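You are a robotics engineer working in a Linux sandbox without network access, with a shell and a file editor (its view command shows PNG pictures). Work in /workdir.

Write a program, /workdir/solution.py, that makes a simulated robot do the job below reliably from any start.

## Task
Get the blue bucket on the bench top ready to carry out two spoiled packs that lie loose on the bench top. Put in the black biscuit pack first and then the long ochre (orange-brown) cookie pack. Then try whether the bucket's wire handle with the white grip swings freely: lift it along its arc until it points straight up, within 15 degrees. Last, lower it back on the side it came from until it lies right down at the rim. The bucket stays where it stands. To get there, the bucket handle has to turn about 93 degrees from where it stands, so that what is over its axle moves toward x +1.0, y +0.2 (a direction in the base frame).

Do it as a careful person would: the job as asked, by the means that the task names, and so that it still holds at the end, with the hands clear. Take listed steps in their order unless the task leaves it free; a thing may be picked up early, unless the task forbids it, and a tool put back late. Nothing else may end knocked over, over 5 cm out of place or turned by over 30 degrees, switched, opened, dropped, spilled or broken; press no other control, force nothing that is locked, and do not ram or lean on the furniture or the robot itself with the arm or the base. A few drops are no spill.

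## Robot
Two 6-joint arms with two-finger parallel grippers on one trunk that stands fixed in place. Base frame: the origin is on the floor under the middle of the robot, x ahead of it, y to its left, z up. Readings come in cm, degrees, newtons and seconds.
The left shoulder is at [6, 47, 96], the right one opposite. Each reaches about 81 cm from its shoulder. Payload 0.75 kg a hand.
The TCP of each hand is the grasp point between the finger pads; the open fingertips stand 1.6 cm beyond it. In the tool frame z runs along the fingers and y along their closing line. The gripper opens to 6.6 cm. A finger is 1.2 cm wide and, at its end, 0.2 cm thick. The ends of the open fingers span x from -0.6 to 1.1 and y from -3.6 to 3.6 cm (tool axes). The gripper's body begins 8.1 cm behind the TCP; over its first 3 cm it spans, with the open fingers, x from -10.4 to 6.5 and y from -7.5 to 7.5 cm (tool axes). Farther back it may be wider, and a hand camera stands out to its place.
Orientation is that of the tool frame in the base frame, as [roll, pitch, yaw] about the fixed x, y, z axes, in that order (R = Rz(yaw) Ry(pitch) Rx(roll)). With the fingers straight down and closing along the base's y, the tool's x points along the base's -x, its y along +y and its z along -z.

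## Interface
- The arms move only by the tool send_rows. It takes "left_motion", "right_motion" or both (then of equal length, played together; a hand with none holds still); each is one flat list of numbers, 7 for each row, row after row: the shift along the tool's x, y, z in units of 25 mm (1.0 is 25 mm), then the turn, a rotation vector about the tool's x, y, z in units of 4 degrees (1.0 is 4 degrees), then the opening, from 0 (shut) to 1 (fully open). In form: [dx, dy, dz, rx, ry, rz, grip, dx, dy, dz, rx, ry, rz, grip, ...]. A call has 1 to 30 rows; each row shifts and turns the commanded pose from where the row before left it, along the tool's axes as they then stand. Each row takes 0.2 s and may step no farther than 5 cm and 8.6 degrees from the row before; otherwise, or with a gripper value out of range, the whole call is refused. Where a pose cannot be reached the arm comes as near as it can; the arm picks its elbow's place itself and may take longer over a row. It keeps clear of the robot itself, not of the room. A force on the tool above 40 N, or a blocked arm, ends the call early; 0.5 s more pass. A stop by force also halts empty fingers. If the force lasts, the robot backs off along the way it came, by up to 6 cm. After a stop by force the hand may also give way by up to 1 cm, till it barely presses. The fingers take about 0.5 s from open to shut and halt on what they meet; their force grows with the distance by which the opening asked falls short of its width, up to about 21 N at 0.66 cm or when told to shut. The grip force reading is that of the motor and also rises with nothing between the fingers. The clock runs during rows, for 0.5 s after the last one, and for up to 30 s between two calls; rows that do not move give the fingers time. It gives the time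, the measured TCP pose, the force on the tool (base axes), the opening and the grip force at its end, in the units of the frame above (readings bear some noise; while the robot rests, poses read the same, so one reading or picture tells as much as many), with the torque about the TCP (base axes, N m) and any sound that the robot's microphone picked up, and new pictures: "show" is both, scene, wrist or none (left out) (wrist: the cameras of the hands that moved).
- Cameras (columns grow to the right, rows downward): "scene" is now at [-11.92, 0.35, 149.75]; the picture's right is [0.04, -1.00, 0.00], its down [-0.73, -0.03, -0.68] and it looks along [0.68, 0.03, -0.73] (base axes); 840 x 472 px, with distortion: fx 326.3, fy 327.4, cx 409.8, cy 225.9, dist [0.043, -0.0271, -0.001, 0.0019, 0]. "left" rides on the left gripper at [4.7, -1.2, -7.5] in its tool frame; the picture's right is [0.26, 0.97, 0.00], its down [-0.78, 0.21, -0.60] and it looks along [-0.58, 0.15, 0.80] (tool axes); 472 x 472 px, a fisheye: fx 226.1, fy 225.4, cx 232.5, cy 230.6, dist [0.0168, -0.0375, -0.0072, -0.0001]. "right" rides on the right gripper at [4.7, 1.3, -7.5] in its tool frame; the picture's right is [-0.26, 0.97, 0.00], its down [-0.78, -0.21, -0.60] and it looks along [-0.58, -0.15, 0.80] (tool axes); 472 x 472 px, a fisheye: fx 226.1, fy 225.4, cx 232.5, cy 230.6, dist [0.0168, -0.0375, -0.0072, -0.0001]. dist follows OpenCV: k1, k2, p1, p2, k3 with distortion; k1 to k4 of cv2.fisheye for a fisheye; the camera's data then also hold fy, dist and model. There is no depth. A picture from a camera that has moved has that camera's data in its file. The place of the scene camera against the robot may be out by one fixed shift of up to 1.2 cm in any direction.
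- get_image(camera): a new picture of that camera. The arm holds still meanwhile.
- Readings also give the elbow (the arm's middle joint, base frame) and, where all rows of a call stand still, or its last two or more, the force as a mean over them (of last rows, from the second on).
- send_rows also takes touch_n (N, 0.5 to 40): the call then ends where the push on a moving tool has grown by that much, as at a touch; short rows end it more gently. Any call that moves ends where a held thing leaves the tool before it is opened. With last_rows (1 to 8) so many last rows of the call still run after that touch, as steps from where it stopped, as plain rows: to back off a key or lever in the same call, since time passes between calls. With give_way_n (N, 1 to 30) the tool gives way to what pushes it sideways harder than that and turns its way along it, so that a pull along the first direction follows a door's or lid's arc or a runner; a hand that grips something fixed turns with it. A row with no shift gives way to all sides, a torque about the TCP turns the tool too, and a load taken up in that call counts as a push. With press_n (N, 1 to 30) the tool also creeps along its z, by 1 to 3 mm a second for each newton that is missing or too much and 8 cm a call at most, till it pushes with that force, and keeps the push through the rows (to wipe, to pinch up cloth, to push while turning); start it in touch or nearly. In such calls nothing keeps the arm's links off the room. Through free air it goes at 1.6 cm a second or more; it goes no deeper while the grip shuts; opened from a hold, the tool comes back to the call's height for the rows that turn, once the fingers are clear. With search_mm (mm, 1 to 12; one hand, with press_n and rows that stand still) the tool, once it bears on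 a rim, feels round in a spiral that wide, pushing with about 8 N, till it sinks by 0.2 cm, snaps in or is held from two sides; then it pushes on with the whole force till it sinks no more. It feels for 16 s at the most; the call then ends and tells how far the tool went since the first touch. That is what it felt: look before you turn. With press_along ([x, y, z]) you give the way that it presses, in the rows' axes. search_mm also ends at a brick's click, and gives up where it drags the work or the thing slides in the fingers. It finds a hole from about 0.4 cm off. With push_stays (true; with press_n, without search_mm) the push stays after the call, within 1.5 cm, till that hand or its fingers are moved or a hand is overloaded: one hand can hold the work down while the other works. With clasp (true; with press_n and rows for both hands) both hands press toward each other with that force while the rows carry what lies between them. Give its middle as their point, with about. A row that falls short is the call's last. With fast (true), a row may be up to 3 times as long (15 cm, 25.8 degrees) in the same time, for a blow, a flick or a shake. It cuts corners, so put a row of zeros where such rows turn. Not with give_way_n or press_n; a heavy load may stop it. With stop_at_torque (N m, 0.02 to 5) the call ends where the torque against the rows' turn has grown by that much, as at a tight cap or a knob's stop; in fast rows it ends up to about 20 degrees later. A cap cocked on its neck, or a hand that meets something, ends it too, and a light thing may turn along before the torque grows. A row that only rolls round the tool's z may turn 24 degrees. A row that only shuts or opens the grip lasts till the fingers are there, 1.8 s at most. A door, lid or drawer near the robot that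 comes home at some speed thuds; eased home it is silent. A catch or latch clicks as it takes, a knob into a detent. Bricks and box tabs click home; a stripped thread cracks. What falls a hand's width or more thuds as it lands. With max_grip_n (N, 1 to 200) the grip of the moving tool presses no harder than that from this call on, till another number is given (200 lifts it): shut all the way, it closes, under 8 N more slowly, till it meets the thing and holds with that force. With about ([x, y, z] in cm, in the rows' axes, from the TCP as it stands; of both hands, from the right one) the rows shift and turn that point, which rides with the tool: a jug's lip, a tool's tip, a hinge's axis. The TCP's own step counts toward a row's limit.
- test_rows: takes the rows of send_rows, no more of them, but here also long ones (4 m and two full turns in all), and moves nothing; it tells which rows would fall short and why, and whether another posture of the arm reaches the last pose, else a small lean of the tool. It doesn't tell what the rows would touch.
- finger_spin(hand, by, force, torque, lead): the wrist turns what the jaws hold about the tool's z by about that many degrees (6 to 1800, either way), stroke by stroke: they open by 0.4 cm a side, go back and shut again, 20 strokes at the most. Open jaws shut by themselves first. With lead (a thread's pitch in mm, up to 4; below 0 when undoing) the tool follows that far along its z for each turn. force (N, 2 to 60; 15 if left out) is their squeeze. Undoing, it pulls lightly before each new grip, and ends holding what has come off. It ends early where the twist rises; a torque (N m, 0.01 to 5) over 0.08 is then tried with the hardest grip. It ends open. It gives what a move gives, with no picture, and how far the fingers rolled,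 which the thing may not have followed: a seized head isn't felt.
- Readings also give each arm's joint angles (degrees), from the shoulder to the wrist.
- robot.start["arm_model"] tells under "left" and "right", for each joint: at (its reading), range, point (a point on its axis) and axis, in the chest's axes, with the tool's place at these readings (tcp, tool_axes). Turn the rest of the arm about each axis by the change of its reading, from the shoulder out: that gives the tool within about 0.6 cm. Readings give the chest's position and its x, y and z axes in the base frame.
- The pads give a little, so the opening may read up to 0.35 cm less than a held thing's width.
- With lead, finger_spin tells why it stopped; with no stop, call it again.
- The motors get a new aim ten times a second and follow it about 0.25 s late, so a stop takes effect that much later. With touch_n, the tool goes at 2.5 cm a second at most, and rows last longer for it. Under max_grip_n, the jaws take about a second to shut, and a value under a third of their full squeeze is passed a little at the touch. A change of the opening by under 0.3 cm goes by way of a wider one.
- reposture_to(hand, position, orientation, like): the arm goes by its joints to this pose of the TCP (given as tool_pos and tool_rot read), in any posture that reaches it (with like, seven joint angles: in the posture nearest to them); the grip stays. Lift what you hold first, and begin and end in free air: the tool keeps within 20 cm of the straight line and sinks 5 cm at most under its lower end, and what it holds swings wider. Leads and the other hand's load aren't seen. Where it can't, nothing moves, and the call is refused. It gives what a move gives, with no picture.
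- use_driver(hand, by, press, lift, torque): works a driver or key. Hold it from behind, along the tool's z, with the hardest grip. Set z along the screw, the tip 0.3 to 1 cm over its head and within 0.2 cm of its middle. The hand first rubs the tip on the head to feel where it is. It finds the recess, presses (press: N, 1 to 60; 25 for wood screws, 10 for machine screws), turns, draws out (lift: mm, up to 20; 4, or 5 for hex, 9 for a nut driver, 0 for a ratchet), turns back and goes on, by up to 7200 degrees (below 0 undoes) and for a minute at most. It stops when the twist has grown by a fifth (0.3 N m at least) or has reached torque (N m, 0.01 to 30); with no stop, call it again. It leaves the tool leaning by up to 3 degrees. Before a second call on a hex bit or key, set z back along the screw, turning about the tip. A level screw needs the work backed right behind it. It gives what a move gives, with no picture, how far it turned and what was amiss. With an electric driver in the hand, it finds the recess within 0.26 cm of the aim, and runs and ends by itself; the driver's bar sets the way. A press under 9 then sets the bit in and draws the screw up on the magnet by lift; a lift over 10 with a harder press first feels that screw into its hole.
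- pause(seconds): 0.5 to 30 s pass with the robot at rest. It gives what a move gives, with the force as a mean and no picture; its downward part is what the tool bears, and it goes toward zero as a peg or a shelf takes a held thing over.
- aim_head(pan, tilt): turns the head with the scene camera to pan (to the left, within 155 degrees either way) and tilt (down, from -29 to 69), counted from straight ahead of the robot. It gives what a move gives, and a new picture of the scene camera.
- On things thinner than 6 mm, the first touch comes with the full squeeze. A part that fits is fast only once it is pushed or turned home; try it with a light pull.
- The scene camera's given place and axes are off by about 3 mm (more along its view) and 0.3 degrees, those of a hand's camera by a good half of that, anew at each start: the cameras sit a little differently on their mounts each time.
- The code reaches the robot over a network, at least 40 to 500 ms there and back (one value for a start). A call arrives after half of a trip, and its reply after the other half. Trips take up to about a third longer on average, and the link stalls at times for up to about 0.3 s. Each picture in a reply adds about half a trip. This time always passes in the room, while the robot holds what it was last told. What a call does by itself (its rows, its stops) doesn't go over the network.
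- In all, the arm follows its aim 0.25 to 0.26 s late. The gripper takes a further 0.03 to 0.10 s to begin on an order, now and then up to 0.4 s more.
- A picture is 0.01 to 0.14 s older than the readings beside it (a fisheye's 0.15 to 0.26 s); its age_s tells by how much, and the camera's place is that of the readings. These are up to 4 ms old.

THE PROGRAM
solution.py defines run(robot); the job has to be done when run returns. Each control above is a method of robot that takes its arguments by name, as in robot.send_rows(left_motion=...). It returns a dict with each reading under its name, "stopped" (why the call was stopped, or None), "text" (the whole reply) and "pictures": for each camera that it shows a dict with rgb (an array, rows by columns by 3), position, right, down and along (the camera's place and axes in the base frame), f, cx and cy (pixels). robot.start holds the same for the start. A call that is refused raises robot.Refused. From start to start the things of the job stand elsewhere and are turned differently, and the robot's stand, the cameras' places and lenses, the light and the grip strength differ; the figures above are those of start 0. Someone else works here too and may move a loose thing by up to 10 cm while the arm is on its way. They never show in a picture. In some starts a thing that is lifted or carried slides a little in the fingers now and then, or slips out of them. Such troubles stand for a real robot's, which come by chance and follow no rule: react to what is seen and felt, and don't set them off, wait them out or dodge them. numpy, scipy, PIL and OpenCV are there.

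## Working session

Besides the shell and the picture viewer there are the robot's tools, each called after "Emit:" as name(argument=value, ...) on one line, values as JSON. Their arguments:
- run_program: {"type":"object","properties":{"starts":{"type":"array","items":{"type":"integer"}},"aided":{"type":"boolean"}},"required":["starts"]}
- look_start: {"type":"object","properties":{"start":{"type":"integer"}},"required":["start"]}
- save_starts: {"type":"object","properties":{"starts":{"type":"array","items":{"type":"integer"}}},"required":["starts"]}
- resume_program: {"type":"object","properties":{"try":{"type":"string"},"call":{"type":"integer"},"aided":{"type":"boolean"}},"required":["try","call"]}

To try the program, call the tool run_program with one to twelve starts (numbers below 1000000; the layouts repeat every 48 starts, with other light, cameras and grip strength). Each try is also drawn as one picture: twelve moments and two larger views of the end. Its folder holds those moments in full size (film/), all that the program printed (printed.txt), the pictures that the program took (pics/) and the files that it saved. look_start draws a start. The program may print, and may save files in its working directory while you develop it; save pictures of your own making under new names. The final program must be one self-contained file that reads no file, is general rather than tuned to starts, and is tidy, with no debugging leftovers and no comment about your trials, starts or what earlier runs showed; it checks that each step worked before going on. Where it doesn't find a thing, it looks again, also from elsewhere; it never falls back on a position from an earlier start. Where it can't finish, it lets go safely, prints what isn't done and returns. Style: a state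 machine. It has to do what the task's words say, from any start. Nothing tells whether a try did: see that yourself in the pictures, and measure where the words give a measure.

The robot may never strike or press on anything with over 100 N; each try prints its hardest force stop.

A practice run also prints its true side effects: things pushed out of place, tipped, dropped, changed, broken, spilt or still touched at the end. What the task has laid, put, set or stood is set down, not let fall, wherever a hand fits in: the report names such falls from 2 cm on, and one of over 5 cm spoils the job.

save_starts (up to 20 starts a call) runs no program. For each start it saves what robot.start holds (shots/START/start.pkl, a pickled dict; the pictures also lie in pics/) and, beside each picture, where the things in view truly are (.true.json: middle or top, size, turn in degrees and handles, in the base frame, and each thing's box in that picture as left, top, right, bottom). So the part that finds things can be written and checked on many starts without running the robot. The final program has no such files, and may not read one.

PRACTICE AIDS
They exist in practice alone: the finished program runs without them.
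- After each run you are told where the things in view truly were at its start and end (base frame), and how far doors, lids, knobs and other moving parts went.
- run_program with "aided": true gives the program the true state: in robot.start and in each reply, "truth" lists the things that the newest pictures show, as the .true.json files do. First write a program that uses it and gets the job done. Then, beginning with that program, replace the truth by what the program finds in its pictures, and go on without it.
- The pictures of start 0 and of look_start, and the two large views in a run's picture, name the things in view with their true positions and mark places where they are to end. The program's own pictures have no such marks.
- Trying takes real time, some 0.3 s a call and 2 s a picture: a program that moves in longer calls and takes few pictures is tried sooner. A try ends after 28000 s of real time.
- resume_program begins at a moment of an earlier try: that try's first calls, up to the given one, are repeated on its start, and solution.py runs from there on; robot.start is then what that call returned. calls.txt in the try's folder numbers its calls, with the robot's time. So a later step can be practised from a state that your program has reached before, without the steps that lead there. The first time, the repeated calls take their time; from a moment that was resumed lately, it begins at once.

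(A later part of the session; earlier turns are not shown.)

View /workdir/dev/z.png

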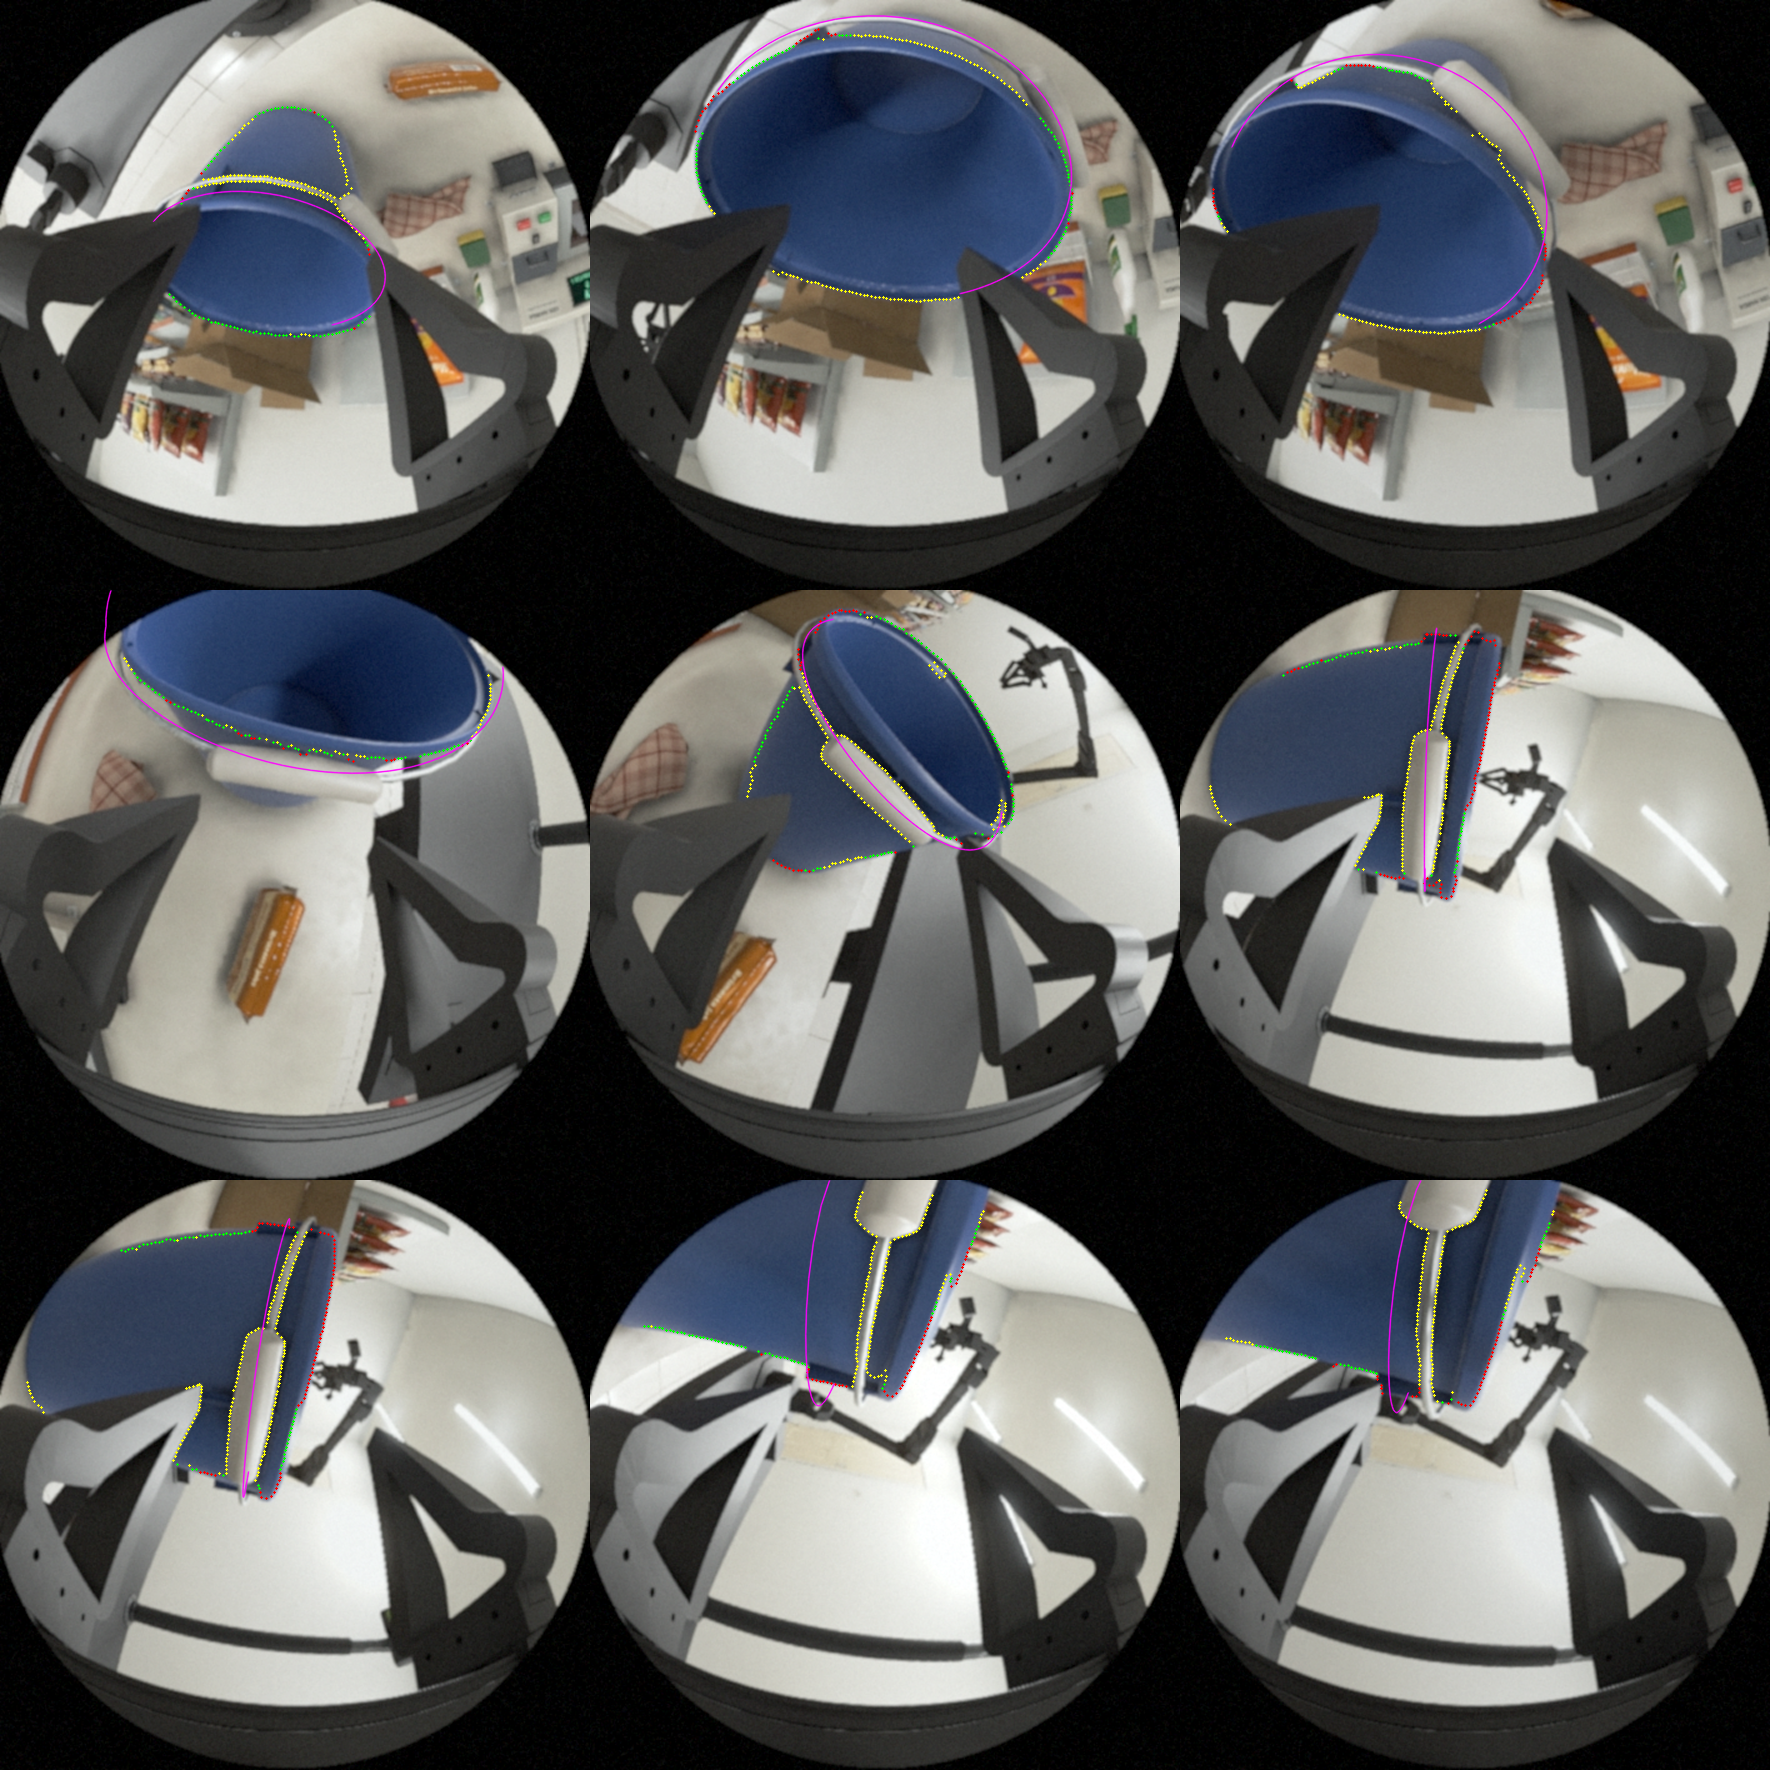

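View /workdir/start0/pics/000_scene.png

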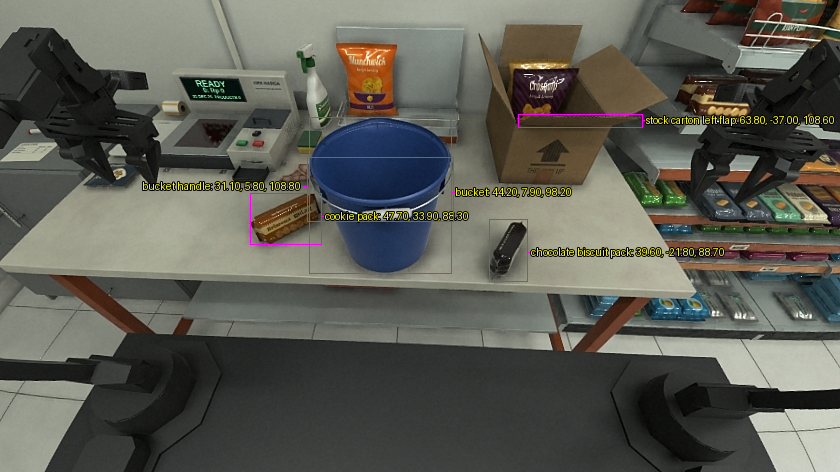

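```bash
cd /workdir && cat dev/optplace.py dev/fitb.py dev/summ.py dev/mont.py dev/e4.py; python3 dev/summ.py
```

```text
import sys; sys.path.insert(0,'dev')
from lib0 import *
import itertools
from scipy.optimize import minimize
def edges(lo,hi,step=1.5):
    P=[]
    for a in range(3):
        n=int(np.ceil((hi[a]-lo[a])/step))+1; o=[i for i in range(3) if i!=a]
        for u in (lo[o[0]],hi[o[0]]):
            for v in (lo[o[1]],hi[o[1]]):
                p=np.zeros((n,3)); p[:,a]=np.linspace(lo[a],hi[a],n); p[:,o[0]]=u; p[:,o[1]]=v; P.append(p)
    return np.unique(np.vstack(P),axis=0)
HAND=np.vstack([edges((-2.2,-7.3,-10.2),(2.6,7.3,-7)),edges((-10.4,-2.2,-13),(-6,2.2,-8.5)),edges((3.5,0,-9.3),(6.3,2.6,-7)),edges((-2.2,-2.2,-14),(2.6,2.2,-10)),edges((-2,-6.5,-7),(3.2,6.5,-5)),edges((-.6,-3.6,0),(1.1,3.6,1.6))])
WR=edges((-1.8,-2.8,-1.2),(2.3,2.8,7)); LF=edges((-1.8,-2.5,-10),(1.8,3.5,1.2)); UF=edges((-1.8,-1.8,8),(1.8,1.8,20))
def inside(P,B):
    r=np.hypot(P[:,0]-B[0],P[:,1]-B[1]); z=P[:,2]
    return r,z
def clear(P,B,force_in=False):
    r,z=inside(P,B); zz=np.clip(z,85,111.5); rw=10.2+(zz-85)/26.5*2.7; hw=np.where(z>109.5,0.5,0.15); rw=rw+hw-0.15
    d=np.hypot(np.maximum(np.abs(r-rw)-hw,0),np.maximum(z-111.5,0))
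    if force_in: d=np.where((z<111.5)&(r>rw-hw),-np.minimum(r-rw+hw,111.5-z),d)
    return d
def solve(D,e,beta,L=16,Hh=7.5,T=4.5,t0=0,mode='low',margin=1.0,dz=0):
    B=SH['right'][:2]+[D,0]
    ax=np.array([-np.sin(np.radians(beta)),0,np.cos(np.radians(beta))]); up=np.cross(ax,[0,1,0])
    pk=edges((-L/2+1,-T/2+.5,-Hh/2+.3),(L/2-1,T/2-.5,Hh/2-.3),8); pk=np.vstack([pk,[[L/2,0,Hh/2],[L/2,0,-Hh/2]]]); C=ax*e+np.array([0,0,dz]); PK=C+pk@np.array([ax,[0,1,0],up])
    def geo(q):
        W=Rz(q[0]); E=SH['right']+W@Ry(q[1])@UP; F=W@Ry(q[1]+q[2]); P=E+F[:,2]*30; F2=F@Rz(q[3]); F3=F2@Ry(q[4]); R=F3@Rz(q[5]); T=P+R[:,2]*20
        return T,R,np.vstack([HAND@R.T+T,WR@F3.T+P]),np.vstack([LF@F2.T+P,UF@F.T+E]),PK@R.T+T
    def con(q):
        T,R,h,a,p=geo(q); return np.r_[clear(h,B,1)-margin,clear(a,B,1)[:0],rimclear(a,B)-margin,clear(p,B,1),p[:,2]-85.6]
    def rimclear(a,B):
        r,z=inside(a,B); return np.where(z>111,np.hypot(r-13.35,z-111)-.5,np.where(r>13.35,np.maximum(r-13.85,0)-(111-z)*2,12.85-r))
    def cost(q):
        T,R,h,a,p=geo(q); return (T+R@C)[2]
    best=None
    for th,tau in ((20,30),(25,50),(15,10)):
        w=min(60.2,np.hypot(D-20*np.sin(np.radians(tau)),24)); Wp=SH['right']+[np.sqrt(w*w-24**2),0,24]; R=Ry(180-tau)
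        q=ik('right',Wp+R[:,2]*20,R); q[5]=t0
        r=minimize(cost,q,method='SLSQP',constraints={'type':'ineq','fun':con},bounds=[(-30,30),(-50,69),(22,170),(-90,90),(-100,124),(-200,200)],options={'maxiter':80})
        if con(r.x).min()>-.05 and (best is None or r.fun<best.fun): best=r
    if best is None: return 'none'
    T,R,h,a,p=geo(best.x); return f"com {best.fun-85.6:5.1f} low {p[:,2].min()-85.6:4.1f} tcp {T-np.r_[B,85.6]} tilt {np.degrees(np.arccos(-R[2,2])):3.0f} packtilt {np.degrees(np.arccos(-(R@ax)[2])):3.0f} q {best.x.round(0)}"
if __name__=='__main__':
  for D in (50,54,58,61,64,66,68,71,74):
    print('D',D)
    for e,beta,dz in ((0,90,1),(4.5,90,1),(5.5,45,0),(5.5,30,0),(6,0,0),(5.5,-40,0)):
        print('  ',e,beta,solve(D,e,beta,dz=dz))
import sys,json,os; sys.path.insert(0,'dev')
from lib0 import *; from cam0 import *
from scipy.optimize import least_squares
def bluemask(rgb):
    f=cv2.GaussianBlur(rgb.astype(np.float32),(0,0),0.7)+4
    m=((f[...,2]>1.45*f[...,0])&(f[...,2]>1.25*f[...,1])).astype(np.uint8)
    m=cv2.morphologyEx(m,cv2.MORPH_CLOSE,np.ones((5,5))); n,l,st,_=cv2.connectedComponentsWithStats(m); return (l==1+np.argmax(st[1:,4])).astype(np.uint8)
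D=[]
for s in range(36):
    d=pickle.load(open(f'shots/{s}/start.pkl','rb')); c=d['pictures']['scene']
    b=[t for t in json.load(open(f'shots/{s}/pics/000_scene.true.json'))['things'] if t['name']=='bucket'][0]
    m=bluemask(c['rgb']); ct=max(cv2.findContours(m,0,1)[0],key=len)[:,0].astype(float)
    D.append((c,b,ct))
ang=np.radians(np.arange(0,360,3.)); N=np.stack([np.cos(ang),np.sin(ang)],1)
def model(g,b):
    r0,r1,z1,sp,sw=g; az=ang-np.radians(b['yaw']+90); az=(az+np.pi)%(2*np.pi)-np.pi
    rr=r1+sp*np.exp(-(az/sw)**2); C=np.array(b['centre'][:2]); P=[np.c_[C+N*r0,np.full(len(N),85.2)]]
    for t in np.radians(np.arange(-45,181,22.5)): P.append(np.c_[C+N*(rr[:,None]+0.45*np.cos(t)),np.full(len(N),z1+0.45*np.sin(t))])
    return np.vstack(P)
sel=(np.degrees(ang)>200)&(np.degrees(ang)<340)|(np.abs(np.degrees(ang)-90)<35)
def res(x,one=None):
    o=[]
    for i,(c,b,ct) in enumerate(D):
        if one is not None and i!=one: continue
        u=project(c,model(x[:5],b)-x[5:8]); o.append(((u@N.T).max(0)-(ct@N.T).max(0)-0.5)[sel])
    return np.concatenate(o)
r=least_squares(res,[9,13,111,1,0.3,0,0,0],loss='soft_l1'); print(r.x,np.std(r.fun))
g=r.x[:5]
for i in range(0,36):
    r=least_squares(lambda x:res(np.r_[g,x],i),[0,0,0],loss='soft_l1'); print(i,r.x,np.std(r.fun).round(2))
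import json,glob,pickle,numpy as np,cv2,sys,os
ids=sorted(int(x) for x in os.listdir('shots'))
for s in ids:
    d=pickle.load(open(f'shots/{s}/start.pkl','rb'))
    T={t['name']:t for t in json.load(open(f'shots/{s}/pics/000_scene.true.json'))['things']}
    p=d['pictures']['scene']
    print(s,'cam',p['position'],p['f'],d['head pan, tilt'], d['left_tool_pos'], d['chest position'])
    for n,t in T.items():
        if n=='bucket handle': print('   ',n,t['handles'],t['axis'],t['pivot'],t['now'],t['shut_open'])
        elif 'size' in t: print('   ',n,t['centre'],t['size'],t['yaw'],t['tilt'],t['foot_top_z'])
for k in range(0,len(ids),6):
    ims=[cv2.imread(f'shots/{s}/pics/000_scene.png') for s in ids[k:k+6]]
    while len(ims)<6: ims.append(ims[0]*0)
    for im,s in zip(ims,ids[k:k+6]): cv2.putText(im,str(s),(10,460),0,1,(0,255,255),2)
    cv2.imwrite(f'dev/m{k//6}.png',np.vstack([np.hstack(ims[i:i+2]) for i in (0,2,4)]))
import cv2,numpy as np,sys,glob
# mont.py rundir cols scale name...
d=sys.argv[1]; cols=int(sys.argv[2]); sc=float(sys.argv[3]); o=[]
for n in sys.argv[4:]:
    im=cv2.imread(f'{d}/pics/{n}.png') if not n.endswith('.png') else cv2.imread(f'{d}/{n}')
    if im.shape[1]>700: im=im[:,184:656]
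    im=(255*(im/255.)**0.75).astype(np.uint8)
    im=cv2.resize(im,None,fx=sc,fy=sc,interpolation=cv2.INTER_AREA if sc<1 else cv2.INTER_CUBIC); cv2.putText(im,n,(3,14),0,.5,(0,255,255),1); o.append(im)
while len(o)%cols: o.append(o[0]*0)
cv2.imwrite('dev/z.png',np.vstack([np.hstack(o[i:i+cols]) for i in range(0,len(o),cols)]))
def run(robot):
    L=Hand(robot,'left'); R=Hand(robot,'right')
    b=truth(robot.start,'bucket'); B=np.array(b['centre']); B[2]=109.5
    az=np.radians(b['yaw']-90); u=np.array([np.cos(az),np.sin(az),0]); a=np.array([-u[1],u[0],0]); Z=np.array([0,0,1.])
    k=0
    def shot(P,Q):
        nonlocal k
        d=goj(L,P,Q,show='both'); pickle.dump(d,open(f'show{k}.pkl','wb')); k+=1
    for P,Q in poses(B,u,a,Z): shot(P,Q)
def poses(B,u,a,Z):
    r=unit((B-SH['left'])*[1,1,0]); y=np.array([-r[1],r[0],0]); n=unit(u-a*-1)
    return [(B-r*20+Z*12,frame(r*.5-Z,y)),(B-r*8+Z*9,frame(r*.7-Z,y)),(B+u*13+Z*6,frame(r*.5-Z,y)),
      (B+u*19+Z*4,frame(-u*.7-Z,a)),(B+u*22+Z*3,frame(-u-Z*.5,a+Z*.8)),(B+u*20-Z*.5,frame(-u-Z*.1,Z)),(B+u*17.2-Z*.5,frame(-u-Z*.1,Z)),(B+u*20-Z*.5,frame(-u-Z*.1,Z)),
      (B+n*20,frame(-u-Z*.1,Z)),(B+n*17,frame(-u-Z*.1,Z))]
0 cam [-11.92   0.35 149.75] 326.3 [2.3, 47.0] [30.01, 46.97, 115.81] [-0.02, 0.01, 96.0]
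    chocolate biscuit pack [39.6, -21.8, 88.7] [16.0, 4.5, 7.5] 150.0 0 [85.0, 92.5]
    bucket [44.2, 7.9, 98.2] [28.0, 27.6, 26.5] -81.0 0 [85.0, 111.5]
    cookie pack [47.7, 33.9, 88.3] [17.4, 5.6, 6.7] -48.0 0 [85.0, 91.7]
    bucket handle [[29.8, 5.5, 108.7]] [0.16, -0.99, 0.0] [44.2, 7.9, 109.5] 93.0 [93.0, -93.0]
1 cam [-11.81  -1.09 150.02] 409.2 [-7.0, 45.3] [30.05, 46.97, 115.79] [-0.02, -0.02, 96.0]
    chocolate biscuit pack [41.2, -28.5, 88.7] [16.0, 4.5, 7.5] -102.0 0 [85.0, 92.5]
    bucket [48.2, -3.0, 98.2] [28.0, 27.6, 26.5] 175.0 0 [85.0, 111.5]
    cookie pack [41.9, 25.4, 88.3] [17.4, 5.6, 6.7] -83.0 0 [85.0, 91.7]
    bucket handle [[49.4, 11.5, 108.7]] [-1.0, 0.08, 0.0] [48.2, -3.0, 109.5] 93.0 [93.0, -93.0]
2 cam [-11.71  -0.58 150.1 ] 367.0 [-3.7, 44.7] [30.06, 46.96, 115.85] [-0.0, -0.0, 96.0]
    chocolate biscuit pack [31.4, -41.6, 88.7] [16.0, 4.5, 7.5] 62.0 0 [85.0, 92.5]
    bucket [40.0, -0.8, 98.2] [28.0, 27.6, 26.5] 166.0 0 [85.0, 111.5]
    cookie pack [38.6, 35.4, 88.3] [17.4, 5.6, 6.7] -156.0 0 [85.0, 91.7]
    bucket handle [[43.6, 13.3, 108.7]] [-0.97, 0.25, 0.0] [40.0, -0.8, 109.5] 93.0 [93.0, -93.0]
3 cam [-12.05  -0.47 149.57] 340.6 [-3.1, 48.2] [30.03, 46.99, 115.78] [-0.01, 0.01, 96.01]
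    chocolate biscuit pack [27.9, -26.6, 88.7] [16.0, 4.5, 7.5] -12.0 0 [85.0, 92.5]
    bucket [47.0, -4.2, 98.2] [28.0, 27.6, 26.5] -95.0 0 [85.0, 111.5]
    cookie pack [40.0, 37.6, 88.3] [17.4, 5.6, 6.7] 33.0 0 [85.0, 91.7]
    bucket handle [[32.5, -3.0, 108.7]] [-0.08, -1.0, 0.0] [47.0, -4.2, 109.5] 93.0 [93.0, -93.0]
4 cam [-12.04   2.24 150.  ] 330.2 [14.5, 45.4] [30.07, 47.05, 115.78] [0.01, 0.01, 95.99]
    chocolate biscuit pack [50.2, -28.8, 88.7] [16.0, 4.5, 7.5] 130.0 0 [85.0, 92.5]
    bucket [56.0, -5.8, 98.2] [28.0, 27.6, 26.5] -179.0 0 [85.0, 111.5]
    cookie pack [36.8, 22.3, 88.3] [17.4, 5.6, 6.7] 88.0 0 [85.0, 91.7]
    bucket handle [[55.6, 8.8, 108.7]] [-1.0, -0.02, 0.0] [56.0, -5.8, 109.5] 93.0 [93.0, -93.0]
5 cam [-12.07   0.73 149.56] 384.7 [4.9, 48.3] [30.02, 47.04, 115.77] [0.0, -0.0, 96.0]
    chocolate biscuit pack [36.3, -25.0, 88.7] [16.0, 4.5, 7.5] 140.0 0 [85.0, 92.5]
    bucket [39.5, 6.1, 98.2] [28.0, 27.6, 26.5] -89.0 0 [85.0, 111.5]
    cookie pack [45.5, 26.5, 88.3] [17.4, 5.6, 6.7] -7.0 0 [85.0, 91.7]
    bucket handle [[24.9, 5.9, 108.7]] [0.01, -1.0, 0.0] [39.5, 6.1, 109.5] 93.0 [93.0, -93.0]
6 cam [-11.41   0.49 150.61] 366.5 [3.1, 41.5] [30.04, 47.02, 115.79] [-0.0, -0.01, 96.01]
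    chocolate biscuit pack [36.1, -33.8, 88.7] [16.0, 4.5, 7.5] 168.0 0 [85.0, 92.5]
    bucket [48.5, 0.9, 98.2] [28.0, 27.6, 26.5] 159.0 0 [85.0, 111.5]
    cookie pack [36.6, 43.0, 88.3] [17.4, 5.6, 6.7] 169.0 0 [85.0, 91.7]
    bucket handle [[53.7, 14.5, 108.7]] [-0.93, 0.36, 0.0] [48.5, 0.9, 109.5] 93.0 [93.0, -93.0]
7 cam [-11.18  -0.55 151.1 ] 396.5 [-3.3, 38.5] [30.03, 46.99, 115.8] [0.0, -0.02, 96.01]
    chocolate biscuit pack [34.5, -29.9, 88.7] [16.0, 4.5, 7.5] -177.0 0 [85.0, 92.5]
    bucket [49.4, -2.4, 98.2] [28.0, 27.6, 26.5] 162.0 0 [85.0, 111.5]
    cookie pack [33.2, 27.0, 88.3] [17.4, 5.6, 6.7] 35.0 0 [85.0, 91.7]
    bucket handle [[53.8, 11.5, 108.7]] [-0.95, 0.3, 0.0] [49.4, -2.4, 109.5] 93.0 [93.0, -93.0]
8 cam [-11.34   0.83 150.8 ] 327.6 [5.1, 40.3] [30.03, 47.01, 115.82] [0.02, 0.01, 96.01]
    chocolate biscuit pack [33.5, -22.3, 88.7] [16.0, 4.5, 7.5] 51.0 0 [85.0, 92.5]
    bucket [55.2, 4.6, 98.2] [28.0, 27.6, 26.5] -171.0 0 [85.0, 111.5]
    cookie pack [33.5, 25.6, 88.3] [17.4, 5.6, 6.7] 96.0 0 [85.0, 91.7]
    bucket handle [[52.8, 19.0, 108.7]] [-0.99, -0.16, 0.0] [55.2, 4.6, 109.5] 93.0 [93.0, -93.0]
9 cam [-11.6   -1.11 150.38] 337.8 [-6.9, 42.9] [30.04, 47.05, 115.83] [0.0, 0.0, 96.0]
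    chocolate biscuit pack [37.4, -34.0, 88.7] [16.0, 4.5, 7.5] 74.0 0 [85.0, 92.5]
    bucket [51.9, -5.7, 98.2] [28.0, 27.6, 26.5] 167.0 0 [85.0, 111.5]
    cookie pack [33.1, 28.3, 88.3] [17.4, 5.6, 6.7] -106.0 0 [85.0, 91.7]
    bucket handle [[55.1, 8.5, 108.7]] [-0.98, 0.22, 0.0] [51.9, -5.7, 109.5] 93.0 [93.0, -93.0]
10 cam [-12.     1.15 149.73] 388.9 [7.6, 47.1] [30.05, 46.98, 115.83] [0.0, 0.01, 96.0]
    chocolate biscuit pack [55.6, -32.7, 88.7] [16.0, 4.5, 7.5] -114.0 0 [85.0, 92.5]
    bucket [39.6, -5.2, 98.2] [28.0, 27.6, 26.5] -163.0 0 [85.0, 111.5]
    cookie pack [44.3, 28.6, 88.3] [17.4, 5.6, 6.7] -153.0 0 [85.0, 91.7]
    bucket handle [[35.4, 8.8, 108.7]] [-0.96, -0.29, 0.0] [39.6, -5.2, 109.5] 93.0 [93.0, -93.0]
11 cam [-11.28  -1.66 151.17] 328.6 [-10.0, 38.1] [30.03, 47.02, 115.85] [-0.03, -0.01, 95.98]
    chocolate biscuit pack [44.7, -32.7, 88.7] [16.0, 4.5, 7.5] 9.0 0 [85.0, 92.5]
    bucket [42.2, -3.2, 98.2] [28.0, 27.6, 26.5] 179.0 0 [85.0, 111.5]
    cookie pack [41.6, 25.6, 88.3] [17.4, 5.6, 6.7] 75.0 0 [85.0, 91.7]
    bucket handle [[42.4, 11.4, 108.7]] [-1.0, 0.01, 0.0] [42.2, -3.2, 109.5] 93.0 [93.0, -93.0]
12 cam [-11.35   1.26 150.87] 405.0 [7.7, 39.9] [30.01, 46.96, 115.86] [0.01, -0.0, 95.99]
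    chocolate biscuit pack [39.8, -34.8, 88.7] [16.0, 4.5, 7.5] 20.0 0 [85.0, 92.5]
    bucket [42.4, -4.2, 98.2] [28.0, 27.6, 26.5] 112.0 0 [85.0, 111.5]
    cookie pack [41.9, 30.6, 88.3] [17.4, 5.6, 6.7] -138.0 0 [85.0, 91.7]
    bucket handle [[55.9, 1.4, 108.7]] [-0.38, 0.92, 0.0] [42.4, -4.2, 109.5] 93.0 [93.0, -93.0]
13 cam [-11.44   2.11 151.01] 341.7 [12.8, 39.1] [30.05, 47.0, 115.81] [-0.01, 0.01, 96.01]
    chocolate biscuit pack [32.4, -19.3, 88.7] [16.0, 4.5, 7.5] 99.0 0 [85.0, 92.5]
    bucket [54.6, -10.0, 98.2] [28.0, 27.6, 26.5] 73.0 0 [85.0, 111.5]
    cookie pack [47.2, 22.0, 88.3] [17.4, 5.6, 6.7] -24.0 0 [85.0, 91.7]
14 cam [-11.98  -1.03 149.74] 378.4 [-6.8, 47.0] [30.02, 46.99, 115.76] [0.0, 0.01, 95.98]
    chocolate biscuit pack [40.8, -27.3, 88.7] [16.0, 4.5, 7.5] -60.0 0 [85.0, 92.5]
    bucket [37.8, -1.5, 98.2] [28.0, 27.6, 26.5] 84.0 0 [85.0, 111.5]
    cookie pack [40.3, 35.0, 88.3] [17.4, 5.6, 6.7] 132.0 0 [85.0, 91.7]
15 cam [-11.99   2.53 150.2 ] 334.2 [16.2, 44.1] [30.03, 47.01, 115.81] [0.01, -0.01, 95.99]
    chocolate biscuit pack [42.7, -28.2, 88.7] [16.0, 4.5, 7.5] 121.0 0 [85.0, 92.5]
    bucket [53.9, 6.2, 98.2] [28.0, 27.6, 26.5] 114.0 0 [85.0, 111.5]
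    cookie pack [63.9, -73.3, 109.2] [17.4, 5.6, 6.7] -93.0 0 [105.9, 112.6]
    bucket handle [[67.2, 12.2, 108.7]] [-0.41, 0.91, 0.0] [53.9, 6.2, 109.5] 93.0 [93.0, -93.0]
16 cam [-10.97   0.79 151.62] 324.4 [4.7, 35.5] [30.06, 47.0, 115.77] [-0.01, 0.0, 95.98]
    chocolate biscuit pack [44.7, -27.6, 88.7] [16.0, 4.5, 7.5] 135.0 0 [85.0, 92.5]
    bucket [49.8, 1.7, 98.2] [28.0, 27.6, 26.5] -14.0 0 [85.0, 111.5]
    cookie pack [30.6, 32.2, 88.3] [17.4, 5.6, 6.7] 135.0 0 [85.0, 91.7]
    bucket handle [[46.2, -12.4, 108.7]] [0.97, -0.25, 0.0] [49.8, 1.7, 109.5] 93.0 [93.0, -93.0]
17 cam [-11.45  -1.27 150.69] 349.5 [-7.8, 41.0] [30.04, 46.99, 115.75] [-0.0, -0.01, 96.01]
    chocolate biscuit pack [32.6, -39.8, 88.7] [16.0, 4.5, 7.5] 39.0 0 [85.0, 92.5]
    bucket [41.4, -0.9, 98.2] [28.0, 27.6, 26.5] -175.0 0 [85.0, 111.5]
    cookie pack [45.6, 25.2, 88.3] [17.4, 5.6, 6.7] 53.0 0 [85.0, 91.7]
    bucket handle [[40.0, 13.6, 108.7]] [-1.0, -0.09, 0.0] [41.4, -0.9, 109.5] 93.0 [93.0, -93.0]
18 cam [-11.75   1.56 150.25] 350.4 [9.8, 43.8] [30.09, 47.02, 115.82] [-0.01, 0.01, 95.98]
    chocolate biscuit pack [47.8, -13.4, 88.7] [16.0, 4.5, 7.5] -50.0 0 [85.0, 92.5]
    bucket [53.7, 9.8, 98.2] [28.0, 27.6, 26.5] -2.0 0 [85.0, 111.5]
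    cookie pack [63.9, -73.3, 109.2] [17.4, 5.6, 6.7] -93.0 0 [105.9, 112.6]
    bucket handle [[53.2, -4.8, 108.7]] [1.0, -0.03, 0.0] [53.7, 9.8, 109.5] 93.0 [93.0, -93.0]
19 cam [-10.78   1.02 152.19] 329.9 [5.9, 32.1] [30.05, 47.02, 115.79] [-0.0, 0.01, 96.01]
    chocolate biscuit pack [47.6, -19.6, 88.7] [16.0, 4.5, 7.5] 12.0 0 [85.0, 92.5]
    bucket [48.6, 1.6, 98.2] [28.0, 27.6, 26.5] 177.0 0 [85.0, 111.5]
    cookie pack [34.9, 30.3, 88.3] [17.4, 5.6, 6.7] -102.0 0 [85.0, 91.7]
    bucket handle [[49.4, 16.2, 108.7]] [-1.0, 0.06, 0.0] [48.6, 1.6, 109.5] 93.0 [93.0, -93.0]
20 cam [-11.91  -0.3  149.76] 346.5 [-2.0, 46.9] [30.03, 47.02, 115.81] [0.01, 0.01, 95.99]
    chocolate biscuit pack [25.8, -34.0, 88.7] [16.0, 4.5, 7.5] 96.0 0 [85.0, 92.5]
    bucket [47.4, -2.0, 98.2] [28.0, 27.6, 26.5] -92.0 0 [85.0, 111.5]
    cookie pack [44.1, 25.7, 88.3] [17.4, 5.6, 6.7] -57.0 0 [85.0, 91.7]
    bucket handle [[32.8, -1.5, 108.7]] [-0.03, -1.0, 0.0] [47.4, -2.0, 109.5] 93.0 [93.0, -93.0]
21 cam [-10.93  -1.6  152.01] 336.5 [-9.3, 33.2] [30.03, 46.96, 115.77] [-0.02, -0.01, 96.0]
    chocolate biscuit pack [29.4, -44.6, 88.7] [16.0, 4.5, 7.5] -42.0 0 [85.0, 92.5]
    bucket [54.1, -15.0, 98.2] [28.0, 27.6, 26.5] 63.0 0 [85.0, 111.5]
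    cookie pack [41.4, 20.7, 88.3] [17.4, 5.6, 6.7] 138.0 0 [85.0, 91.7]
    bucket handle [[67.1, -21.6, 108.7]] [0.45, 0.89, 0.0] [54.1, -15.0, 109.5] 93.0 [93.0, -93.0]
22 cam [-11.11   1.81 151.62] 365.9 [10.7, 35.4] [30.05, 46.99, 115.75] [-0.0, 0.02, 96.0]
    chocolate biscuit pack [38.7, -20.3, 88.7] [16.0, 4.5, 7.5] -49.0 0 [85.0, 92.5]
    bucket [56.2, 6.7, 98.2] [28.0, 27.6, 26.5] -159.0 0 [85.0, 111.5]
    cookie pack [48.8, 46.9, 88.3] [17.4, 5.6, 6.7] -2.0 0 [85.0, 91.7]
    bucket handle [[50.9, 20.3, 108.7]] [-0.93, -0.36, 0.0] [56.2, 6.7, 109.5] 93.0 [93.0, -93.0]
23 cam [-12.14   0.87 149.49] 328.5 [5.8, 48.7] [30.03, 47.04, 115.81] [0.01, -0.02, 95.99]
    chocolate biscuit pack [43.6, -17.1, 88.7] [16.0, 4.5, 7.5] 168.0 0 [85.0, 92.5]
    bucket [39.6, 7.7, 98.2] [28.0, 27.6, 26.5] 9.0 0 [85.0, 111.5]
    cookie pack [47.3, 42.8, 88.3] [17.4, 5.6, 6.7] -49.0 0 [85.0, 91.7]
    bucket handle [[42.0, -6.7, 108.7]] [0.99, 0.17, 0.0] [39.6, 7.7, 109.5] 93.0 [93.0, -93.0]
24 cam [-11.84   0.85 149.93] 359.5 [5.4, 45.8] [30.01, 47.0, 115.82] [-0.0, 0.0, 96.01]
    chocolate biscuit pack [47.7, -29.7, 88.7] [16.0, 4.5, 7.5] 81.0 0 [85.0, 92.5]
    bucket [47.5, -1.0, 98.2] [28.0, 27.6, 26.5] 116.0 0 [85.0, 111.5]
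    cookie pack [50.0, 38.8, 88.3] [17.4, 5.6, 6.7] 108.0 0 [85.0, 91.7]
    bucket handle [[60.6, 5.4, 108.7]] [-0.44, 0.9, 0.0] [47.5, -1.0, 109.5] 93.0 [93.0, -93.0]
25 cam [-11.76  -1.41 150.17] 368.3 [-8.9, 44.3] [30.05, 46.98, 115.81] [0.01, 0.0, 96.0]
    chocolate biscuit pack [48.7, -29.8, 88.7] [16.0, 4.5, 7.5] 129.0 0 [85.0, 92.5]
    bucket [48.0, -5.3, 98.2] [28.0, 27.6, 26.5] -90.0 0 [85.0, 111.5]
    cookie pack [39.3, 29.0, 88.3] [17.4, 5.6, 6.7] -58.0 0 [85.0, 91.7]
    bucket handle [[33.4, -5.3, 108.7]] [0.0, -1.0, 0.0] [48.0, -5.3, 109.5] 93.0 [93.0, -93.0]
26 cam [-11.26   2.7  151.77] 374.0 [15.9, 34.6] [30.04, 47.0, 115.81] [0.01, -0.0, 95.98]
    chocolate biscuit pack [53.6, -21.8, 88.7] [16.0, 4.5, 7.5] -3.0 0 [85.0, 92.5]
    bucket [52.0, 2.9, 98.2] [28.0, 27.6, 26.5] 14.0 0 [85.0, 111.5]
    cookie pack [49.1, 40.7, 88.3] [17.4, 5.6, 6.7] 0.0 0 [85.0, 91.7]
    bucket handle [[55.6, -11.2, 108.7]] [0.97, 0.24, 0.0] [52.0, 2.9, 109.5] 93.0 [93.0, -93.0]
27 cam [-12.38   2.77 149.72] 347.6 [18.5, 47.1] [30.03, 47.02, 115.84] [0.0, 0.0, 96.01]
    chocolate biscuit pack [30.9, -18.3, 88.7] [16.0, 4.5, 7.5] -168.0 0 [85.0, 92.5]
    bucket [35.2, 3.1, 98.2] [28.0, 27.6, 26.5] 2.0 0 [85.0, 111.5]
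    cookie pack [63.9, -73.3, 109.2] [17.4, 5.6, 6.7] -93.0 0 [105.9, 112.6]
    bucket handle [[35.6, -11.5, 108.7]] [1.0, 0.03, 0.0] [35.2, 3.1, 109.5] 93.0 [93.0, -93.0]
28 cam [-11.78   1.54 150.18] 407.3 [9.8, 44.2] [30.07, 47.02, 115.75] [-0.0, 0.01, 95.98]
    chocolate biscuit pack [45.0, -24.7, 88.7] [16.0, 4.5, 7.5] -35.0 0 [85.0, 92.5]
    bucket [34.8, 8.7, 98.2] [28.0, 27.6, 26.5] 170.0 0 [85.0, 111.5]
    cookie pack [34.7, 42.0, 88.3] [17.4, 5.6, 6.7] -118.0 0 [85.0, 91.7]
    bucket handle [[37.4, 23.1, 108.7]] [-0.98, 0.18, 0.0] [34.8, 8.7, 109.5] 93.0 [93.0, -93.0]
29 cam [-11.67  -0.35 150.16] 346.2 [-2.2, 44.4] [30.05, 47.02, 115.81] [-0.01, 0.0, 96.0]
    chocolate biscuit pack [39.5, -24.1, 88.7] [16.0, 4.5, 7.5] -10.0 0 [85.0, 92.5]
    bucket [49.5, 1.7, 98.2] [28.0, 27.6, 26.5] 112.0 0 [85.0, 111.5]
    cookie pack [36.6, 33.3, 88.3] [17.4, 5.6, 6.7] 176.0 0 [85.0, 91.7]
    bucket handle [[63.0, 7.2, 108.7]] [-0.38, 0.93, 0.0] [49.5, 1.7, 109.5] 93.0 [93.0, -93.0]
30 cam [-12.2    2.38 149.82] 373.7 [15.7, 46.5] [30.04, 46.97, 115.78] [-0.0, 0.01, 96.0]
    chocolate biscuit pack [33.8, -20.4, 88.7] [16.0, 4.5, 7.5] -44.0 0 [85.0, 92.5]
    bucket [45.5, 9.0, 98.2] [28.0, 27.6, 26.5] 96.0 0 [85.0, 111.5]
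    cookie pack [63.9, -73.3, 109.2] [17.4, 5.6, 6.7] -93.0 0 [105.9, 112.6]
31 cam [-11.77   2.4  150.53] 352.0 [15.0, 42.0] [30.06, 46.96, 115.8] [-0.01, 0.01, 96.0]
    chocolate biscuit pack [29.8, -29.1, 88.7] [16.0, 4.5, 7.5] 87.0 0 [85.0, 92.5]
    bucket [51.1, 8.6, 98.2] [28.0, 27.6, 26.5] 100.0 0 [85.0, 111.5]
    cookie pack [63.9, -73.3, 109.2] [17.4, 5.6, 6.7] -93.0 0 [105.9, 112.6]
32 cam [-12.31  -0.31 149.19] 377.7 [-2.1, 50.8] [30.03, 47.03, 115.87] [-0.0, -0.01, 95.99]
    chocolate biscuit pack [33.8, -24.0, 88.7] [16.0, 4.5, 7.5] -123.0 0 [85.0, 92.5]
    bucket [36.7, 6.5, 98.2] [28.0, 27.6, 26.5] 115.0 0 [85.0, 111.5]
    cookie pack [63.9, -73.3, 109.2] [17.4, 5.6, 6.7] -93.0 0 [105.9, 112.6]
    bucket handle [[50.0, 12.5, 108.7]] [-0.41, 0.91, 0.0] [36.7, 6.5, 109.5] 93.0 [93.0, -93.0]
33 cam [-12.62  -2.45 149.27] 329.8 [-16.8, 50.2] [30.03, 47.05, 115.81] [-0.0, 0.01, 95.99]
    chocolate biscuit pack [41.6, -38.8, 88.7] [16.0, 4.5, 7.5] -117.0 0 [85.0, 92.5]
    bucket [42.1, -5.9, 98.2] [28.0, 27.6, 26.5] -93.0 0 [85.0, 111.5]
    cookie pack [37.6, 27.7, 88.3] [17.4, 5.6, 6.7] 61.0 0 [85.0, 91.7]
    bucket handle [[27.5, -5.2, 108.7]] [-0.05, -1.0, 0.0] [42.1, -5.9, 109.5] 93.0 [93.0, -93.0]
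34 cam [-1.131e+01  9.000e-02  1.508e+02] 340.9 [0.5, 40.3] [30.04, 46.99, 115.8] [-0.0, 0.0, 96.0]
    chocolate biscuit pack [32.5, -36.4, 88.7] [16.0, 4.5, 7.5] 104.0 0 [85.0, 92.5]
    bucket [51.9, -11.1, 98.2] [28.0, 27.6, 26.5] 87.0 0 [85.0, 111.5]
    cookie pack [37.2, 22.8, 88.3] [17.4, 5.6, 6.7] -56.0 0 [85.0, 91.7]
35 cam [-1.1210e+01 -5.0000e-02  1.5101e+02] 335.3 [-0.3, 39.1] [30.02, 47.05, 115.78] [0.02, -0.01, 96.03]
    chocolate biscuit pack [37.2, -37.3, 88.7] [16.0, 4.5, 7.5] -38.0 0 [85.0, 92.5]
    bucket [51.0, -4.7, 98.2] [28.0, 27.6, 26.5] 168.0 0 [85.0, 111.5]
    cookie pack [30.5, 38.5, 88.3] [17.4, 5.6, 6.7] -10.0 0 [85.0, 91.7]
    bucket handle [[54.0, 9.6, 108.7]] [-0.98, 0.21, 0.0] [51.0, -4.7, 109.5] 93.0 [93.0, -93.0]
```

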